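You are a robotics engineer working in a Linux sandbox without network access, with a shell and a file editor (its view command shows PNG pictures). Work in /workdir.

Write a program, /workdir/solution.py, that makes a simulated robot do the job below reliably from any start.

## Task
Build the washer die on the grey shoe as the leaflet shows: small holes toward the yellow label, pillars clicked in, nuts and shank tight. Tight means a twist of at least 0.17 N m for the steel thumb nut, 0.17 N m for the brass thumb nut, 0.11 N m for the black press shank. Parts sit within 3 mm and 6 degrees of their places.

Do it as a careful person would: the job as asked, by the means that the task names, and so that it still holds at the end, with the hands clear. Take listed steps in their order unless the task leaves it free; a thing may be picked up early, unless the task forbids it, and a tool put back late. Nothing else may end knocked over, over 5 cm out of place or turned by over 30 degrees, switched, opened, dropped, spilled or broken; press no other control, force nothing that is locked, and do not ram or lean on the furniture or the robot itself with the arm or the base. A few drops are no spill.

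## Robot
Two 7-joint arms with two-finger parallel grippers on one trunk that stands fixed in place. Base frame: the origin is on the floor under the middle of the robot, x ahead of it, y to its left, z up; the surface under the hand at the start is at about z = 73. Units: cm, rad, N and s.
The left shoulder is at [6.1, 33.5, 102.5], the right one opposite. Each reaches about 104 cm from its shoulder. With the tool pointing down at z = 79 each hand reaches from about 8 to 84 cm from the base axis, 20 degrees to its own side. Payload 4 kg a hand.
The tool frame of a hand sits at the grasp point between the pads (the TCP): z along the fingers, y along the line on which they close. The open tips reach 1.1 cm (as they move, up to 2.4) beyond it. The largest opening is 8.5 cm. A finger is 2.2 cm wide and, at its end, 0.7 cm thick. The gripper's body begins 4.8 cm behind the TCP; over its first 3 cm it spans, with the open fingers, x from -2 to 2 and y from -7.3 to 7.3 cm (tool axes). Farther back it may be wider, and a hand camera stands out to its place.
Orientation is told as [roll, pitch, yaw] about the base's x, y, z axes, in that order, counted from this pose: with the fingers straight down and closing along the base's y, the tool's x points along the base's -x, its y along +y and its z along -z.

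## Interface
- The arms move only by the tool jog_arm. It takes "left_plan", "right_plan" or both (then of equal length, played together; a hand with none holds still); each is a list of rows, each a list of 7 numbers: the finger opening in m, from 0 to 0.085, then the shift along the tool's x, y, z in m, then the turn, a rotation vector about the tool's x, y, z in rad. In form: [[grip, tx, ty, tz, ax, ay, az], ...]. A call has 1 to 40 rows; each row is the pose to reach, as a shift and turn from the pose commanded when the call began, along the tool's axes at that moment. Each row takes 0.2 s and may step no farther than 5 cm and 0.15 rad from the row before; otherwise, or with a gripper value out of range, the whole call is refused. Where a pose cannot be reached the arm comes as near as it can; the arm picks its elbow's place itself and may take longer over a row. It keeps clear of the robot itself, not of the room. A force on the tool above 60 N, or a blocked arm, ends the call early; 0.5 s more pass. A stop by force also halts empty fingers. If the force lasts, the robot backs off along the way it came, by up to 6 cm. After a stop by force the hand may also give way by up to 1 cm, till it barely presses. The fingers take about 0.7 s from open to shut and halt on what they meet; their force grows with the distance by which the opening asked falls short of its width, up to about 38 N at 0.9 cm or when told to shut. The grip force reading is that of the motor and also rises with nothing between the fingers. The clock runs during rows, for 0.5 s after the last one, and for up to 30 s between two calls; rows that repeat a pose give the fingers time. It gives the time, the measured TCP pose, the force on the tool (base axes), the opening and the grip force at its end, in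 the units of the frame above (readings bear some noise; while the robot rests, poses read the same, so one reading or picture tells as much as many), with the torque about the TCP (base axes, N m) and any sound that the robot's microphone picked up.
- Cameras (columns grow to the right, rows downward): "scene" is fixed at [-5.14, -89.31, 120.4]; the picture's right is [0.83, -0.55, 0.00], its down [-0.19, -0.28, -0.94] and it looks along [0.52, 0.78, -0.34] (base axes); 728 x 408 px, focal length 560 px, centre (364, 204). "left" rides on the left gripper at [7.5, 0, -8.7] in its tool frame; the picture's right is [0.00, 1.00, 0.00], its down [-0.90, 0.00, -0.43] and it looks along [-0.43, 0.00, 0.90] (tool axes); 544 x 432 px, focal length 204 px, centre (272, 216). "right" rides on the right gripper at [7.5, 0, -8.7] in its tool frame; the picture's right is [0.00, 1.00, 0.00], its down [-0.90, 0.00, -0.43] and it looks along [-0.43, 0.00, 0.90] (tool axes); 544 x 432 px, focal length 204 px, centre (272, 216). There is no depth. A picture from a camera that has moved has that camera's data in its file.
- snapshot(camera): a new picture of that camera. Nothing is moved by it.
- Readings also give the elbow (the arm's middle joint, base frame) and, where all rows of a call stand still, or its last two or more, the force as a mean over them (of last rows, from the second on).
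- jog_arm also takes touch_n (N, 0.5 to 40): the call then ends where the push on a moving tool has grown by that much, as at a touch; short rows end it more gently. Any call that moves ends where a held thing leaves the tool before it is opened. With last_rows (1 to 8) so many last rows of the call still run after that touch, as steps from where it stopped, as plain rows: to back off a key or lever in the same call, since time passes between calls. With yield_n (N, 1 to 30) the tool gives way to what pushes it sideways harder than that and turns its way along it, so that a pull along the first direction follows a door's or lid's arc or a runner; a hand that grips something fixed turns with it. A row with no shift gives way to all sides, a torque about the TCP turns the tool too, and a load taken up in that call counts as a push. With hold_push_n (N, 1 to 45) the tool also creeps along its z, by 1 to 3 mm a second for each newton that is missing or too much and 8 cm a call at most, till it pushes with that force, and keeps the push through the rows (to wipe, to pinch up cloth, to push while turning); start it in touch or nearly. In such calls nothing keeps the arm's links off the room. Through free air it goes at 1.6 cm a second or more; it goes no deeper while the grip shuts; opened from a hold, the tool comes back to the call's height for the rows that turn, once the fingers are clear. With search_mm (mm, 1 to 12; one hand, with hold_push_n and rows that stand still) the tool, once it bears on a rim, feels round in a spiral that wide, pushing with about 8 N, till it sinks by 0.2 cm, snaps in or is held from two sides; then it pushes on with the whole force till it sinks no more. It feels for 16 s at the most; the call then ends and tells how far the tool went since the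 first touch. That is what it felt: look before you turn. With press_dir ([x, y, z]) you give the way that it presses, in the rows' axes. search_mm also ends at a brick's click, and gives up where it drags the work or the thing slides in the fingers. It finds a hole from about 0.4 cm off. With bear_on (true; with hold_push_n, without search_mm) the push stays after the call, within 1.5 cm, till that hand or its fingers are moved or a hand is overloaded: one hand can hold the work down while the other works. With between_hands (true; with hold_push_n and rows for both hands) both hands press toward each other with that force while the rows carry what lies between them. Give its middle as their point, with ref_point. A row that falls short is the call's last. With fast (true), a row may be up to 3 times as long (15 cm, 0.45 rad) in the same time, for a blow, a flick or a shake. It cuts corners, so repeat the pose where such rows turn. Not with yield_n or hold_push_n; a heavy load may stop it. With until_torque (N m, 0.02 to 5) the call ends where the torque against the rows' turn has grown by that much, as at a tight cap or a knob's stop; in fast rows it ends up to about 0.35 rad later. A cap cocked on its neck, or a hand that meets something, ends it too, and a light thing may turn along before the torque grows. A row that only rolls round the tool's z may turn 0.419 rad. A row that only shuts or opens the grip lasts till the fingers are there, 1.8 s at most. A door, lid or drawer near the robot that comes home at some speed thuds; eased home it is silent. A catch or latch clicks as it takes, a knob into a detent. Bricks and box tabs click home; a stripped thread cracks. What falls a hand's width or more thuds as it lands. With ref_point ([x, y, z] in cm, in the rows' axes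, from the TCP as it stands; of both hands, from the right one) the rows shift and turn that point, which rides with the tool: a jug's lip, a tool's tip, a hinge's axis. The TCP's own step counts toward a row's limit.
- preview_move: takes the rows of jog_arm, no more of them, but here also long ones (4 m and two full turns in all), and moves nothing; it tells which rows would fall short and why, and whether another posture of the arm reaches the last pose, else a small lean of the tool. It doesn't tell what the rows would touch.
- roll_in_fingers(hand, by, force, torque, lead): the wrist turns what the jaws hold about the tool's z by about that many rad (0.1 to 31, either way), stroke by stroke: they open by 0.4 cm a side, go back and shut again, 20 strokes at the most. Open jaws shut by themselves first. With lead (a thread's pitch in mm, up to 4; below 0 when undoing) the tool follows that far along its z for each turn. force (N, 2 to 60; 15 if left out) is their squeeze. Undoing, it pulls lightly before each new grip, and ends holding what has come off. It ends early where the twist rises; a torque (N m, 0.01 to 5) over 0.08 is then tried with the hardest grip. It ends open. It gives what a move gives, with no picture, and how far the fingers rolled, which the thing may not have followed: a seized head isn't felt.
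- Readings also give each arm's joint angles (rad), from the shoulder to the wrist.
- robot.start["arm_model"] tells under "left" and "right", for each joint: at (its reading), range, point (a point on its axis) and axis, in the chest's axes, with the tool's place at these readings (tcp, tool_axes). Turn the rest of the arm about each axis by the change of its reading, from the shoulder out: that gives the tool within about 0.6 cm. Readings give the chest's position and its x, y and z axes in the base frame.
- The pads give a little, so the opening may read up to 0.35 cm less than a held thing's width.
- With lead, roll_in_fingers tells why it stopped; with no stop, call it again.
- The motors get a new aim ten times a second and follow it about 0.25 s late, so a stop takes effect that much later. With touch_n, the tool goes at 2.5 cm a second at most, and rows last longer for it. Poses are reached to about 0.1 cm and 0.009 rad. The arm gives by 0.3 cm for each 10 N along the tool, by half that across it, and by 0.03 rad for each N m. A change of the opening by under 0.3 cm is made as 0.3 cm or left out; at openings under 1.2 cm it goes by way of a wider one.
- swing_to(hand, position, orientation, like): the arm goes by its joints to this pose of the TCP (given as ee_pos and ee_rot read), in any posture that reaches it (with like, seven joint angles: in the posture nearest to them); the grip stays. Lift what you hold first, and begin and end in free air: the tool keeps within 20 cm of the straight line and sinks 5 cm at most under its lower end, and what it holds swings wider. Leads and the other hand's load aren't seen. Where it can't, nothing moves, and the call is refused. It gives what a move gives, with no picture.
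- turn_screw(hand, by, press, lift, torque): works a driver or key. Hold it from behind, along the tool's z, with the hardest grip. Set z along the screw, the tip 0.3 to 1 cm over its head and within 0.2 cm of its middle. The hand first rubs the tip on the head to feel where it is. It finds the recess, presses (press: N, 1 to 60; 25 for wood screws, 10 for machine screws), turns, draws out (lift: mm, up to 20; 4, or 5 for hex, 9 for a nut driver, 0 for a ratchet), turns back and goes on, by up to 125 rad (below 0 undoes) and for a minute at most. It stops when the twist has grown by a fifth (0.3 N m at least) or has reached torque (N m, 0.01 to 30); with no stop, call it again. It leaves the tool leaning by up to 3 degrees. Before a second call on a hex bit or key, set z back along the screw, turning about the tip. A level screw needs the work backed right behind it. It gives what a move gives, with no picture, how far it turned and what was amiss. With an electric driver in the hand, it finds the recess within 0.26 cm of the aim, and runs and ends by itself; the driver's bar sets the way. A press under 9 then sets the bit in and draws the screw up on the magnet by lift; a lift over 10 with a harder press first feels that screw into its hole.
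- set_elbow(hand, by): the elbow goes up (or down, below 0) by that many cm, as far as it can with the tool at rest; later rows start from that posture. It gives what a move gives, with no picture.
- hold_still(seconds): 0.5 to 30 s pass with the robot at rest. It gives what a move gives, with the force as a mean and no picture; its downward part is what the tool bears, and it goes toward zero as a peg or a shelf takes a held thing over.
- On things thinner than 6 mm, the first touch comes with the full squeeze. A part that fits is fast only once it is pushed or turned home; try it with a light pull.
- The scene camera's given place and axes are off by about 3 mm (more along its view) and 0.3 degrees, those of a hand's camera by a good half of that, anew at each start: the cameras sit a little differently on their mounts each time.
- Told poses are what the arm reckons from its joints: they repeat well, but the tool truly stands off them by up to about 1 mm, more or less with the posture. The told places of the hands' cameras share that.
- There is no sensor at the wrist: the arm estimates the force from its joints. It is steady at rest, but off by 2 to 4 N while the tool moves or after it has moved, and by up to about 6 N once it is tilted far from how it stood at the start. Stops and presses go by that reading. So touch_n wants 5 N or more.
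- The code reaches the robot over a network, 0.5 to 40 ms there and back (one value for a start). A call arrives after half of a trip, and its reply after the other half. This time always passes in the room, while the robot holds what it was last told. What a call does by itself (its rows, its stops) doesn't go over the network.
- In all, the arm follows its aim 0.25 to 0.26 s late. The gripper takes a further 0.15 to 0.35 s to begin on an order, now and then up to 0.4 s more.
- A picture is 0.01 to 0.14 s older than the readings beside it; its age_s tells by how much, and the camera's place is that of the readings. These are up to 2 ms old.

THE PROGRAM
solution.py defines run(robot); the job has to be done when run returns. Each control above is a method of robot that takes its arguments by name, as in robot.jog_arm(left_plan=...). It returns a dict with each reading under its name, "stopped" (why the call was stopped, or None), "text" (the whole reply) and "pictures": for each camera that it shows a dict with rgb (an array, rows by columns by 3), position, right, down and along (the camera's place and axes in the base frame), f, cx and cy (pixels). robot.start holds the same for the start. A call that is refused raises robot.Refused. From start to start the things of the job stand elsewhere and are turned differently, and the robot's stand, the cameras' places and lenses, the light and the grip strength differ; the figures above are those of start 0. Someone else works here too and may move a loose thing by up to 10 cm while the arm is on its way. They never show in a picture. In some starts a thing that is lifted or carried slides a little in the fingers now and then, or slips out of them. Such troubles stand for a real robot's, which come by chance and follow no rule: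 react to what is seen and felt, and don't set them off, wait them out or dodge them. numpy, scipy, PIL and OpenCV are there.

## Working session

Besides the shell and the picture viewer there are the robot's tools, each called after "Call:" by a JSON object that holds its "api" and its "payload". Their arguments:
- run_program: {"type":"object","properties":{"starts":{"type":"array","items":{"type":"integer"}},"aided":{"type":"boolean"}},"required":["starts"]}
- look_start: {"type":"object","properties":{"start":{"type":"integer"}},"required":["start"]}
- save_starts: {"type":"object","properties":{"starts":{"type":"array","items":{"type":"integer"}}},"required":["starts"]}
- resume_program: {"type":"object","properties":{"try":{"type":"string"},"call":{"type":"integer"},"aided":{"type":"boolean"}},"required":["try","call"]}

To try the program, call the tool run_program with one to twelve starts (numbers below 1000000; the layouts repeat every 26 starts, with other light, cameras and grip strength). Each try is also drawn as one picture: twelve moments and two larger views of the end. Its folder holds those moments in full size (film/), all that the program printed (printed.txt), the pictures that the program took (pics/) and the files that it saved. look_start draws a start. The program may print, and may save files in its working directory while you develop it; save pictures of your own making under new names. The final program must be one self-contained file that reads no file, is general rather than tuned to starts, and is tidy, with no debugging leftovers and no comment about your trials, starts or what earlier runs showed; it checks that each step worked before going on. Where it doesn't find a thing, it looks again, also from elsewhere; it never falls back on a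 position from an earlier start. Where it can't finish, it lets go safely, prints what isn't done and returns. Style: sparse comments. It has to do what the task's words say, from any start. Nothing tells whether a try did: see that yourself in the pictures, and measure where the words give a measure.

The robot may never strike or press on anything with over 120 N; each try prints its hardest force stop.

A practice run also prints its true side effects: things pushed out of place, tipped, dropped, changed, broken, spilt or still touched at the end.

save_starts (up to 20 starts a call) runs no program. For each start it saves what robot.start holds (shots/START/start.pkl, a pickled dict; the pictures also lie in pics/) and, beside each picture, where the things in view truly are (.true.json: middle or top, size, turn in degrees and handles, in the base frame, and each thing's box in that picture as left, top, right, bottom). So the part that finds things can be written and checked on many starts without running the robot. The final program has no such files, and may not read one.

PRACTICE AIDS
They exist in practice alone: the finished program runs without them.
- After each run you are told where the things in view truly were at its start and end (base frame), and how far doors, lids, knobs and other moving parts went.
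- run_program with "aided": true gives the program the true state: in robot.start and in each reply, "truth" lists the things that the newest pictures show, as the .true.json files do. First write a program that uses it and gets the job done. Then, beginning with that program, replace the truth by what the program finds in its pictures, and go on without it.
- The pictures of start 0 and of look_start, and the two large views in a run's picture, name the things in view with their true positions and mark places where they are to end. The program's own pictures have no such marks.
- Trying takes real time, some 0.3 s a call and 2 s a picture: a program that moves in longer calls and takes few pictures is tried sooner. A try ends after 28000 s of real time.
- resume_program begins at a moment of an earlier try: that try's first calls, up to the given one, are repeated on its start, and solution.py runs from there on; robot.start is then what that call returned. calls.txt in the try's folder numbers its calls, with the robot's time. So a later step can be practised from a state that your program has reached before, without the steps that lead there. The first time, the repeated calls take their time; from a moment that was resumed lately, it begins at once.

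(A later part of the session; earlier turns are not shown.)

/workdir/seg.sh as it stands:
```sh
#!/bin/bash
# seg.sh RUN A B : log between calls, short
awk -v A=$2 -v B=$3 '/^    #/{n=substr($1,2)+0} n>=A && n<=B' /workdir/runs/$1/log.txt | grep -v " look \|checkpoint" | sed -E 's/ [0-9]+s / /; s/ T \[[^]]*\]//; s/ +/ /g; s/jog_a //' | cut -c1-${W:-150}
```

```bash
cd /workdir && W=175 ./seg.sh 024_start27 898 925 | grep -v "swing\|fallen\|seated\|faint"; W=140 ./seg.sh 024_start36 836 846 | grep -v swing
```

```text
search 15 [<small punch [ 47.82 -23.36 73.63] tilt 86 yaw 101.8 s 0.49>] missing ['press shank']
MOVE <small punch [ 47.82 -23.36 73.63] tilt 86 yaw 101.8 s 0.49> right <small punch [ 40. -14. 75.44] tilt 0 yaw -15.0 s 0.00> cost 4.91 slant -0.68 across 0.7 low 1.69 play 
 #901 r [ 34.04 -45.95 99.93] F [ 0.2 1.9 -0.7] w 5.2 t 2232 
 seen <small punch [ 47.8 -23.3 73.63] tilt 86 yaw 102.5 s 0.34> moved [-0.02 0.06 0. ]
 #904 r [ 47.44 -21.64 77.68] F [ 1.9 -2.5 -2.3] w 1.8 t 2239 
 #905 r {'touch_n': 6} [ 47.45 -21.59 76.34] F [ 1.2 -1.6 -2. ] w 1.8 t 2241 stopped in row 6 (right hand): touch
 #906 r {'touch_n': 6} [ 47.47 -21.6 76.34] F [ 1.4 -1.5 -2.7] w 1.8 t 2242 stopped in row 2 (right hand): touch
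 #907 r [ 47.46 -21.64 81.36] F [ 2.2 -0.4 -2.8] w 1.8 t 2243 
LOST the small punch could not be reached
 #908 r [ 47.47 -21.64 81.34] F [ 2.2 -0.4 -2.8] w 8.52 t 2245 
search 15 [<press shank [ 46.95 -33.55 74.2 ] tilt 90 yaw 10.6 s 0.72>, <small punch [ 46.28 -12.11 73.63] tilt 86 yaw -87.5 s 0.56>] missing []
MOVE <small punch [ 46.28 -12.11 73.63] tilt 86 yaw -87.5 s 0.56> right <small punch [ 40. -10. 75.44] tilt 0 yaw 180.0 s 0.00> cost 3.32 slant 0.68 across -0.7 low 1.69 play 
 #916 r [ 49.43 -23.81 90.67] F [2. 1. 0.1] w 5.24 t 2269 
 seen <small punch [ 46.29 -12. 73.63] tilt 86 yaw -87.5 s 0.55> moved [0.01 0.11 0. ]
 #920 r [ 46.4 -13.68 77.67] F [-2.3 3.5 1.9] w 3.04 t 2281 
 #921 r {'touch_n': 6} [ 46.39 -13.71 76.31] F [-1.9 1.8 4.9] w 3.04 t 2283 stopped in row 6 (right hand): touch
 #922 r {'touch_n': 6} [ 46.41 -13.72 76.32] F [-1.3 3.8 1.8] w 3.04 t 2284 stopped in row 2 (right hand): touch
 #923 r [ 46.31 -13.66 81.33] F [-1.6 4.6 -1.7] w 3.04 t 2285 
LOST the small punch could not be reached
 #924 r [ 46.34 -13.66 81.27] F [-1.2 3.9 -1.2] w 8.52 t 2287 
 #925 r [ 46.37 -13.68 81.75] F [-1.1 3.9 -1.6] w 8.52 t 2287 
 #836 l [47.87 2.06 78.38] F [0.9 0. 0.2] w 2.42 t 2011 
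 #837 l [47.95 2.09 89.37] F [ 1.7 -0.6 0. ] w 2.42 t 2013 
 held: moved 0.03 [-0.03 0.01 0. ] spin [-0. -0. 0.] score 0.51
 base: moved [0.03 0. 0. ] yaw -0.15 agr 0.88
 #841 l [62.14 12.95 89.38] F [ 0.3 1.1 -0.2] w 2.42 t 2023 
 #842 l {'touch_n': 6} [62.17 12.98 87.07] F [1.1 0.2 1.3] w 2.42 t 2025 
 #843 l [62.19 12.97 86.64] F [-0.5 0.3 -1.2] w 2.42 t 2027 
 feel 0 left 0.76 xy [ 0.03 -0.03] yaw 0.23
 #844 l roll_ {'by': 30, 'lead': 1.25, 'torque': 0.2414} [62.14 12.9 87.34] F [1.2 2.6 1.4] w 0.0 t 2048 fingers rolled: 2.269 | strokes: 2 
 #845 l [62.14 12.9 87.34] F [1.2 2.6 1.3] w 3.28 t 2049 
 #846 l [62.17 12.87 89.44] F [ 1.3 2. -0.7] w 3.28 t 2050 
LOST the brass thumb nut did not come tight
```

```bash
cd /workdir && wc -l src/* && cat src/l_job.py
```

```text
    51 src/a_head.py
    93 src/b_solid.py
    91 src/c_view.py
   244 src/d_arm.py
   138 src/e_kinds.py
   156 src/f_fit.py
   168 src/g_find.py
   209 src/h_scene.py
   143 src/i_grasp.py
   267 src/j_robot.py
   271 src/k_plan.py
   429 src/l_job.py
    70 src/z_dbg.py
  2330 total
# ---------------------------------------------------------------- the job

def spiral(n, snug):
    """The nth shift (x, y, turn) of a search that starts dense, and stays so for a snug fit."""
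    r = np.sqrt(n) * (0.022 if snug else 0.035 * (1 + (n / 25) ** 2))
    return r * vec(np.cos(2.4 * n), np.sin(2.4 * n), np.sin(1.3 * n) / 12)


def apart(a, b):
    """The most that a point of a part moves between two poses."""
    return np.linalg.norm(a.world(a.solid.points) - b.world(a.solid.points), axis=1).max()


def held_pose(part, view, axes, pads):
    """Fits a part that is held between pads: as it was taken, or slid and swung between them."""
    def rated(trial, penalty, shift, spin):
        fit(trial, [view], (), (5, 3, 2, 1.5), shift, spin, axes)
        trial.score = agreement(trial, [view]) - penalty
        return trial

    if part.kind.round:
        trials = [rated(part.moved(axes[:, 0] * x), 0.15 * bool(x), (0.3, 0.1, 0), (0, 0, 0))
                  for x in (0, 0.45, -0.45, 0.9)]
    else:
        trials = [rated(part.copy(), 0, (0.3, 0.1, 0), (0, 0, 0.004))]
        for angle, slide in itertools.product((0, 0.08, -0.08), (0, 0.5)):
            R = turn(axes[:, 1] * angle)
            trial = Thing(part.kind, R @ part.R, pads + R @ (part.t - pads) - UP * slide)
            if apart(rated(trial, 0.04, (0.3, 0.1, 0.3), (0.002, 0.06, 0.004)), trials[0]) > 0.18:
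                trials.append(trial)
    return max(trials, key=lambda t: t.score)


class Job(Planner):
    def __init__(self, robot):
        super().__init__(robot)
        self.steps = leaflet_steps()
        self.lost = []

    def miss(self, thing, why):
        self.scene.refute(thing)
        raise Lost(why, thing.kind, thing.middle)

    def locate(self, move):
        """Measures the part from over it; False if the plan has to be made anew."""
        arm, thing, scene = move.arm, move.thing, self.scene
        others, views = scene.others(thing), [arm.look()]
        seen = fit(thing.copy(), views, others, (8, 5, 3, 2, 1.5))
        seen.score = likeness(seen, views, others)
        log('  seen', seen, 'moved', seen.middle - thing.middle)  #DBG
        note('pick', arm, seen)  #DBG
        if seen.score < min(0.22, 0.45 * thing.score) or np.linalg.norm(seen.middle - thing.middle) > 0.7:
            self.miss(thing, 'is not where it was')
        if not thing.kind.round and thing.kind is not TOP:
            twin = face_holes(seen, views, others)
            if twin is not seen:
                thing.R, thing.t = twin.R, twin.t
                return False
        move.stance = move.stance.carried(thing, seen)
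        p, R = move.grasp.on(move.stance)
        if not all(arm.kin.reaches(p + UP * rise, R, 0.4) for rise in (0, LOOK_RISE)):
            thing.R, thing.t = seen.R, seen.t
            return False
        gone = [t for t in self.forget_moved(views, thing) if np.linalg.norm(t.middle - thing.middle) < 18]
        self.lost += [(t.middle, t.kind) for t in gone]
        return not gone

    def pick(self, move):
        arm, grasp, scene = move.arm, move.grasp, self.scene
        self.use(arm)
        p, R = grasp.on(move.stance)
        self.open_hand(arm, min(OPEN, grasp.width + 4))
        self.go(arm, p + UP * LOOK_RISE, R)
        if not self.locate(move):
            return False
        p, R = grasp.on(move.stance)
        top = move.thing.world(move.thing.solid.points)[:, 2].max()
        tips = p[2] + (hand_points(round(grasp.width, 1))[0] @ R[2]).min()
        arm.move(p + UP * min(LOOK_RISE, top + 0.7 - tips), R, grip=grasp.width + move.play, rest=2)
        scene.things.remove(move.thing)
        if not arm.lower(p[2], 0.4):
            arm.lift(5)
            self.miss(move.thing, 'could not be reached')
        arm.fingers(0)
        if abs(arm.width - grasp.width) > (0.4 if move.seat else 0.55):
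            arm.fingers(max(arm.width, grasp.width) + move.play)
            arm.lift(5)
            self.miss(move.thing, 'was not between the fingers')
        arm.load = copy.copy(grasp)
        arm.load.t = grasp.t + grasp.R @ ((arm.pos - p) @ R * (1, 0, 1))
        log('  gripped', arm.width, 'off', (arm.pos - p) @ R)  #DBG
        note('grip', arm, arm.look())  #DBG
        arm.lift(2.5, 0.7)
        return True

    def regard(self, arm, view, least):
        """Corrects where the load is thought to sit in the fingers; gives by how much."""
        part = arm.load.part(arm.pos, arm.axes)
        seen = held_pose(part, view, arm.axes, arm.pos + arm.axes[:, 2] * (tip_length(arm.width) - 0.5))
        moved = apart(seen, part)
        log('  held: moved', moved, (seen.middle - part.middle) @ arm.axes, 'spin', np.degrees(Rotation.from_matrix(seen.R @ part.R.T).as_rotvec() @ arm.axes), 'score', seen.score)  #DBG
        note('hold', arm, seen)  #DBG
        if moved < least or seen.score < 0.22:
            return 0.0
        arm.load.R, arm.load.t = seen.R.T @ arm.axes, seen.local(arm.pos)
        return moved

    def let_go(self, arm, thing, width):
        arm.ease()
        arm.load = None
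        self.scene.things.append(thing)
        arm.fingers(max(arm.width, width))
        tips = arm.pos[2] + (hand_points(round(arm.width, 1))[0] @ arm.axes[2]).min()
        arm.lift(max(0, thing.world(thing.solid.points)[:, 2].max() - tips) + 2, 1)

    def set_down(self, arm, target, release):
        p, R = arm.load.on(target)
        self.go(arm, p + UP * (arm.load.hover + 0.4), R)
        if not target.kind.round and self.regard(arm, arm.look(), 0.3):
            p, R = arm.load.on(target)
            arm.move(p + UP * 3, R)
        if arm.lower(p[2] + 0.5, 0.4):
            arm.lower(p[2] - 0.35, 0.1, 5)
        log('  set', target.kind.name, arm.pos - p)  #DBG
        if arm.pos[2] > p[2] + arm.load.slack + 0.5:
            self.shunned.append(vec(*target.middle[:2], TABLE))
            arm.lift(2)
            raise Trouble('the spot is not free')
        thing = target.moved(vec(*(arm.pos - p)[:2], TABLE - target.world(target.solid.points)[:, 2].min()))
        thing.score = 1
        self.let_go(arm, thing, arm.load.width + release)

    def put_aside(self, arm):
        """Stands or lays what the arm holds on a free spot, or failing that on whatever is below it."""
        for upright in (True, True, False, False):
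            part = arm.load.part(arm.pos, arm.axes)
            attitudes = [R if upright else R @ part.R for R in flat(15, 2 * PI)]
            spots, relief = self.free_spots(part, [arm]), Relief(self.scene.things)
            _, target, release = self.best_spot(arm, arm.load, part, attitudes, spots, relief)
            try:
                if target is not None:
                    return self.set_down(arm, target, release)
            except Trouble:
                if not arm.load:
                    raise
        arm.lower(TABLE)
        part = arm.load.part(arm.pos, arm.axes)
        self.let_go(arm, part, arm.width + 1)
        self.miss(part, 'found no free place')

    def take_aim(self, arm, seat, target):
        """Measures the load and the work in one picture; gives the load's place as seen from there."""
        p, R = arm.load.on(target)
        p = p + UP * (seat.entry + arm.load.hover)
        if not seat.kind.round:
            side = self.scene.shoe.R[:, 1]
            p += 6 * side * np.sign(side @ (arm.kin.shoulder - p))
            p += UP * self.shortfall(self.outline(arm), p, R, 1.5)
        self.go(arm, p, R)
        forced_drop(arm, seat)  #DBG
        view = arm.look()
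        moved = self.regard(arm, view, 0.12 if seat.kind.round else 0)
        if seat.kind.round and moved > (0.2 if seat.torque else 0.33):
            raise Trouble(f'the {seat.kind.name} is off the middle of the fingers')
        base = next(t for t in self.scene.things if t.kind is seat.base)
        others = self.scene.others(base) + [arm.load.part(arm.pos, arm.axes)]
        seen = fit(base.copy(), [view], others, (3, 2, 1.5, 1.5), (0.15, 0.15, 0), (0, 0, 0.003))
        log('  base: moved', seen.t - base.t, 'yaw', np.degrees(seen.yaw - base.yaw), 'agr', agreement(seen, [view], others))  #DBG
        return target.carried(base, seen) if agreement(seen, [view], others) > 0.3 else target

    def feel_in(self, arm, seat, target):
        """Lowers the load, hopping round about where it is caught; gives how high it is left, None if it won't go in."""
        def pose(shift, height):
            p, R = arm.load.on(target.spun(shift[2] * (not kind.round)))
            return p + vec(*shift[:2], height), R

        def left():
            part = arm.load.part(arm.pos, arm.axes)
            return part.t[2] - target.t[2] + (not kind.round) * 0.7 * part.solid.radius * abs(part.R[2, 0])

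        kind, goal, slack = seat.kind, max(seat.catch, seat.stop(arm.load)), arm.load.slack
        centre, hops = np.zeros(3), 0
        arm.move(*pose(centre, max(left(), seat.entry + arm.load.hover)), rest=1)
        arm.lower(pose(centre, seat.entry + 0.25)[0][2], 0.3)
        centre[2] = wrap(target.yaw - arm.load.part(arm.pos, arm.axes).yaw)
        shift, level, height = centre, left(), left()
        mouth = seat.entry if level < seat.entry + 0.38 else level  # higher when the load has slid down
        for _ in range(90 if mouth == seat.entry or not seat.torque else 0):
            depth = mouth - level
            if hops > 1 and depth > 0.4 and not kind.round:
                return level
            if hops:
                lifted, shift = pose(shift, level + 0.18), centre + spiral(hops, kind in RINGS)
                arm.follow([lifted] * 2 + [pose(shift, level + h) for h in (0.18, 0.18, -0.06, -0.3, -0.3)])
            elif kind.round and depth > 0.4:
                arm.lower(pose(shift, goal - 0.2)[0][2])
            else:
                arm.move(*pose(shift, max(goal - 0.2, level - (0.7 if depth > 1.2 else 0.32))), step=0.16, rest=1)
            if not kind.round:
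                self.regard(arm, arm.look(), 0.15)
            last, height = height, left()
            log('  feel', hops, 'left', height, 'xy', (arm.pos - pose(np.zeros(3), 0)[0])[:2], 'yaw', np.degrees(wrap(arm.load.part(arm.pos, arm.axes).yaw - target.yaw)))  #DBG
            if kind in RINGS and hops > 1 and last - 0.14 < height < level - 0.13:  # it only tips in the fingers
                break
            if height < goal + (min(0.16, 0.09 + 0.015 * hops) if seat.torque or seat.rim else 0.2):
                return height
            if height < level - 0.13:
                level, centre, hops = height, shift, 0
                continue
            level, hops = level if hops else height, hops + 1
            if hops > (20 if seat.rim else 6) and not seat.torque and level < min(goal + slack + 0.3, mouth - 0.5):
                arm.move(*pose(centre, level - 1.0), step=0.2, rest=2)
                return level
            if hops > (28 if mouth == seat.entry else 13):
                break
        arm.move(*pose(centre, level + 0.2), step=0.2)
        arm.lift(max(seat.entry + arm.load.hover - level, seat.entry + 0.8), 0.4)
        return None

    def insert(self, move):
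        arm, seat = move.arm, move.seat
        for each in self.arms:
            each.clicks = 0
        seat.fell_in = False
        left = self.feel_in(arm, seat, self.take_aim(arm, seat, move.target))
        if left is None:
            for below in self.steps[max(0, [seat in step for step in self.steps].index(True) - 1)]:
                below.done = below.done and below.kind is PILLAR
            raise Trouble(f'the {seat.kind.name} did not go in')
        seat.tight = bool(seat.torque) and self.tighten(arm, seat, arm.pos - UP * left, seat.catch)
        self.let_go(arm, seat.fill(self.scene.shoe, left * (not seat.torque)), move.grasp.width + move.release)
        if seat.torque and not seat.tight:
            self.unseat(seat, 'did not come tight')

    def tighten(self, arm, seat, home, left):
        """Screws a part down, the hand following it to home; True if the twist rose when little was left."""
        arm.load, per_rad, sunk = None, seat.pitch / (20 * PI), 0.0
        for _ in range(9):
            margin = 1.42 if sunk < left + 0.1 else 1.15  # a weak grip slips before the higher twist
            sunk += per_rad * arm.roll(30, lead=seat.pitch, torque=margin * seat.torque)
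            if 'rose to the torque' in arm.text:
                if sunk > left - 0.35 * seat.catch:
                    return True
                sunk -= per_rad * arm.roll(-sunk / per_rad - 1, lead=-seat.pitch, force=40)
            elif arm.width < 1 or sunk > left + 0.9:
                break
            else:
                arm.move(home + UP * max(left - sunk, 0), step=0.2, rest=1)
        return False

    def tighten_again(self, seat):
        """Takes a new grip on a part that is on its thread already."""
        move = self.plan_fitting(seat.thing, seat)
        if move is None:
            raise Stuck(f'the fingers cannot turn the {seat.kind.name}')
        arm, (home, R) = move.arm, move.grasp.on(move.target)
        self.use(arm)
        self.open_hand(arm, move.grasp.width + move.release)
        self.go(arm, home + UP * (seat.catch + move.grasp.hover + 1), R)
        if arm.lower(home[2] + seat.proud):
            seat.tight = self.tighten(arm, seat, home, seat.proud)
        self.scene.things.remove(seat.thing)
        self.let_go(arm, seat.fill(self.scene.shoe), move.grasp.width + move.release)
        if not seat.tight:
            self.unseat(seat, 'did not come tight')

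    def touch_down(self, touch, deeper):
        """Sets the finger tips on a part, feeling for it so much deeper than it should be."""
        self.use(touch.arm)
        self.open_hand(touch.arm, touch.width)
        self.go(touch.arm, touch.p + UP * 2, touch.R)
        touch.arm.lower(touch.p[2] - deeper, 0.2)

    def slide(self, touch):
        arm, thing = touch.arm, touch.thing
        self.touch_down(touch, 1.0)
        there = abs(arm.pos[2] - touch.p[2]) < 0.5
        if there:
            start = arm.pos
            arm.press(9)
            arm.press(9, touch.shift)
            thing.t += (arm.pos - start) * (1, 1, 0)
        arm.lift(4)
        if not there:
            self.miss(thing, 'is not where it was')

    def push(self, seat, force, more=0.0, x=0.0):
        """Presses on a part, at x astride a plate's guide, and by more N; gives its height before and after."""
        thing, width = seat.thing, 3.2 * bool(x)
        attitudes = map(tool_axes, thing.yaw + vec(0, PI) if x else SPINS)
        touch = self.plan_touch(thing, -UP * seat.proud, attitudes, x, width)
        if touch is None:
            raise Stuck(f'the fingers cannot press on the {thing.kind.name}')
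        arm, home = touch.arm, touch.p[2] - seat.proud
        self.touch_down(touch, seat.proud + 0.5)
        before = arm.pos[2] - home
        arm.press(force)
        if more:
            arm.move(arm.aim - UP * arm.GIVE * more, step=0.15, rest=3)
        arm.lift(1.0, 1.0)
        arm.lower(home - 0.5, 0.2)
        after = arm.pos[2] - home
        log('  pushed', before, after)  #DBG
        arm.lift(3)
        return before, after

    def walk_home(self, seat):
        """Presses down a plate that binds on its guides, always at its higher end."""
        x = PILLAR_X if seat.kind in (HOLDER, TOP) else STUD_X
        heights = {x: np.inf, -x: np.inf}
        for n in range(12):
            end = max(heights, key=heights.get)
            heights[end] = self.push(seat, min(45, 18 + 9 * n), x=end)[1]
            if max(heights.values()) < 0.2:
                self.scene.things = self.scene.others(seat.thing) + [seat.fill(self.scene.shoe)]
                return
        self.unseat(seat, 'sticks on its guides')

    def sits(self, thing, views):
        """Whether the pictures show the part in its place."""
        others = self.scene.others(thing)
        seen = fit(thing.copy(), views, others, (4, 3, 2, 1.5), (0.08, 0.08, 0.3), (0.05, 0.05, 0.01))
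        score = max(agreement(seen, [v], others) for v in views) if views else 0
        log('  sits', thing.kind.name, seen.middle - thing.middle, 'tilt', np.degrees(seen.tilt), 'agr', score)  #DBG
        return score > 0.3 and np.linalg.norm(seen.middle - thing.middle) < 0.28 and seen.tilt < 0.1

    def secure(self, seat):
        """Presses a part home if it needs that, and checks it."""
        if seat.torque and not seat.tight:
            self.tighten_again(seat)
        elif seat.proud:
            self.walk_home(seat)
        thing = seat.thing
        if thing.kind is PILLAR:
            for more in (0, 8, 8):
                before, after = self.push(seat, seat.push, more)
                if any(arm.clicks for arm in self.arms) or (after < 0.1 and before - after > 0.08):
                    break
            else:
                self.unseat(seat, 'did not click in')
        elif seat.push and self.push(seat, seat.push)[1] > 0.22:
            self.unseat(seat, 'stands proud')
        self.open_hand(self.active)
        view = self.active.look()
        note('seated', self.active, thing)  #DBG
        if not self.sits(thing, [view]) and not self.sits(thing, self.look_round(thing.middle, 3)):
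            self.unseat(seat, 'is not in its place')
        seat.done = True

    def unseat(self, seat, why):
        thing, seat.thing, seat.tight = seat.thing, None, False
        self.scene.things.remove(thing)
        raise Lost(why, thing.kind, thing.middle)

    def advance(self, seats):
        """Does the next thing that these seats need."""
        scene, kind = self.scene, seats[0].kind
        parts = [t for t in scene.loose() if t.kind is kind]
        empty = [seat for seat in seats if not seat.thing]
        fallen = [(s, t) for s in empty for t in parts if not s.fell_in and s.takes(t, scene.shoe)]
        if self.active.load:
            self.put_aside(self.active)
        elif self.lost:
            near, lost = self.lost.pop()
            self.search(near, lost, empty if lost is kind else [])
        elif fallen:
            seat, thing = fallen[0]
            seat.fell_in = not seat.torque
            above = thing.world(thing.solid.points)[:, 2].max() - seat.pose(scene.shoe).world(thing.solid.points)[:, 2].max()
            scene.things = scene.others(thing) + [seat.fill(scene.shoe, above)]
        elif any(seat.thing for seat in seats):
            self.secure(next(seat for seat in seats if seat.thing))
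        elif not parts:
            self.search(scene.dropped.get(kind, scene.shoe.t), kind, empty)
            if not any(t.kind is kind for t in scene.loose()):
                raise Stuck(f'the {kind.name} was not found')
        elif (move := self.next_move(seats)) is None:
            if len(scene.doubts(parts[0])) > 1:
                raise Stuck(f'there is no way to take the {kind.name}')
            self.miss(parts[0], 'seems out of reach')
        elif isinstance(move, Touch):
            log('MOVE slide', move.thing, move.arm.side, move.shift, move.cost)  #DBG
            self.slide(move)
        else:
            log('MOVE', move.thing, move.arm.side, 'seat' if move.seat else move.target, 'cost', move.cost, 'slant', move.grasp.slant, 'across', move.grasp.across, 'low', move.grasp.low, 'play', move.play)  #DBG
            if self.pick(move):
                if move.seat:
                    self.insert(move)
                else:
                    self.set_down(move.arm, move.target, move.release)

    def build(self):
        self.survey()
        log('SCENE', *self.scene.things, sep='\n  ')  #DBG
        turns = collections.Counter()
        while todo := [seat for step in self.steps for seat in step if not seat.done]:
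            checkpoint(self)  #DBG
            kind = todo[0].kind
            turns[kind] += 1
            if turns[kind] > 10 + 18 * kind.count:
                raise Stuck(f'the {kind.name} went wrong too often')
            try:
                self.advance([seat for seat in todo if seat.kind is kind])
            except Lost as lost:
                log('LOST', lost)  #DBG
                self.lost.append((lost.near, lost.kind))
            except Trouble as trouble:
                log('TROUBLE', trouble)  #DBG
                continue

    def clear_away(self):
        for arm in sorted(self.arms, key=lambda a: a is not self.active):
            with contextlib.suppress(Trouble):
                if arm.load:
                    self.put_aside(arm)
            with contextlib.suppress(Trouble):
                self.park(arm)


def run(robot):
    job = Job(robot)
    try:
        job.build()
    except (Trouble, Stuck) as trouble:
        print('Stopped:', trouble)
    finally:
        job.clear_away()
    undone = [seat.kind.name for step in job.steps for seat in step if not seat.done]
    print('Not done: ' + ', '.join(undone) if undone else 'The die is built.')
```

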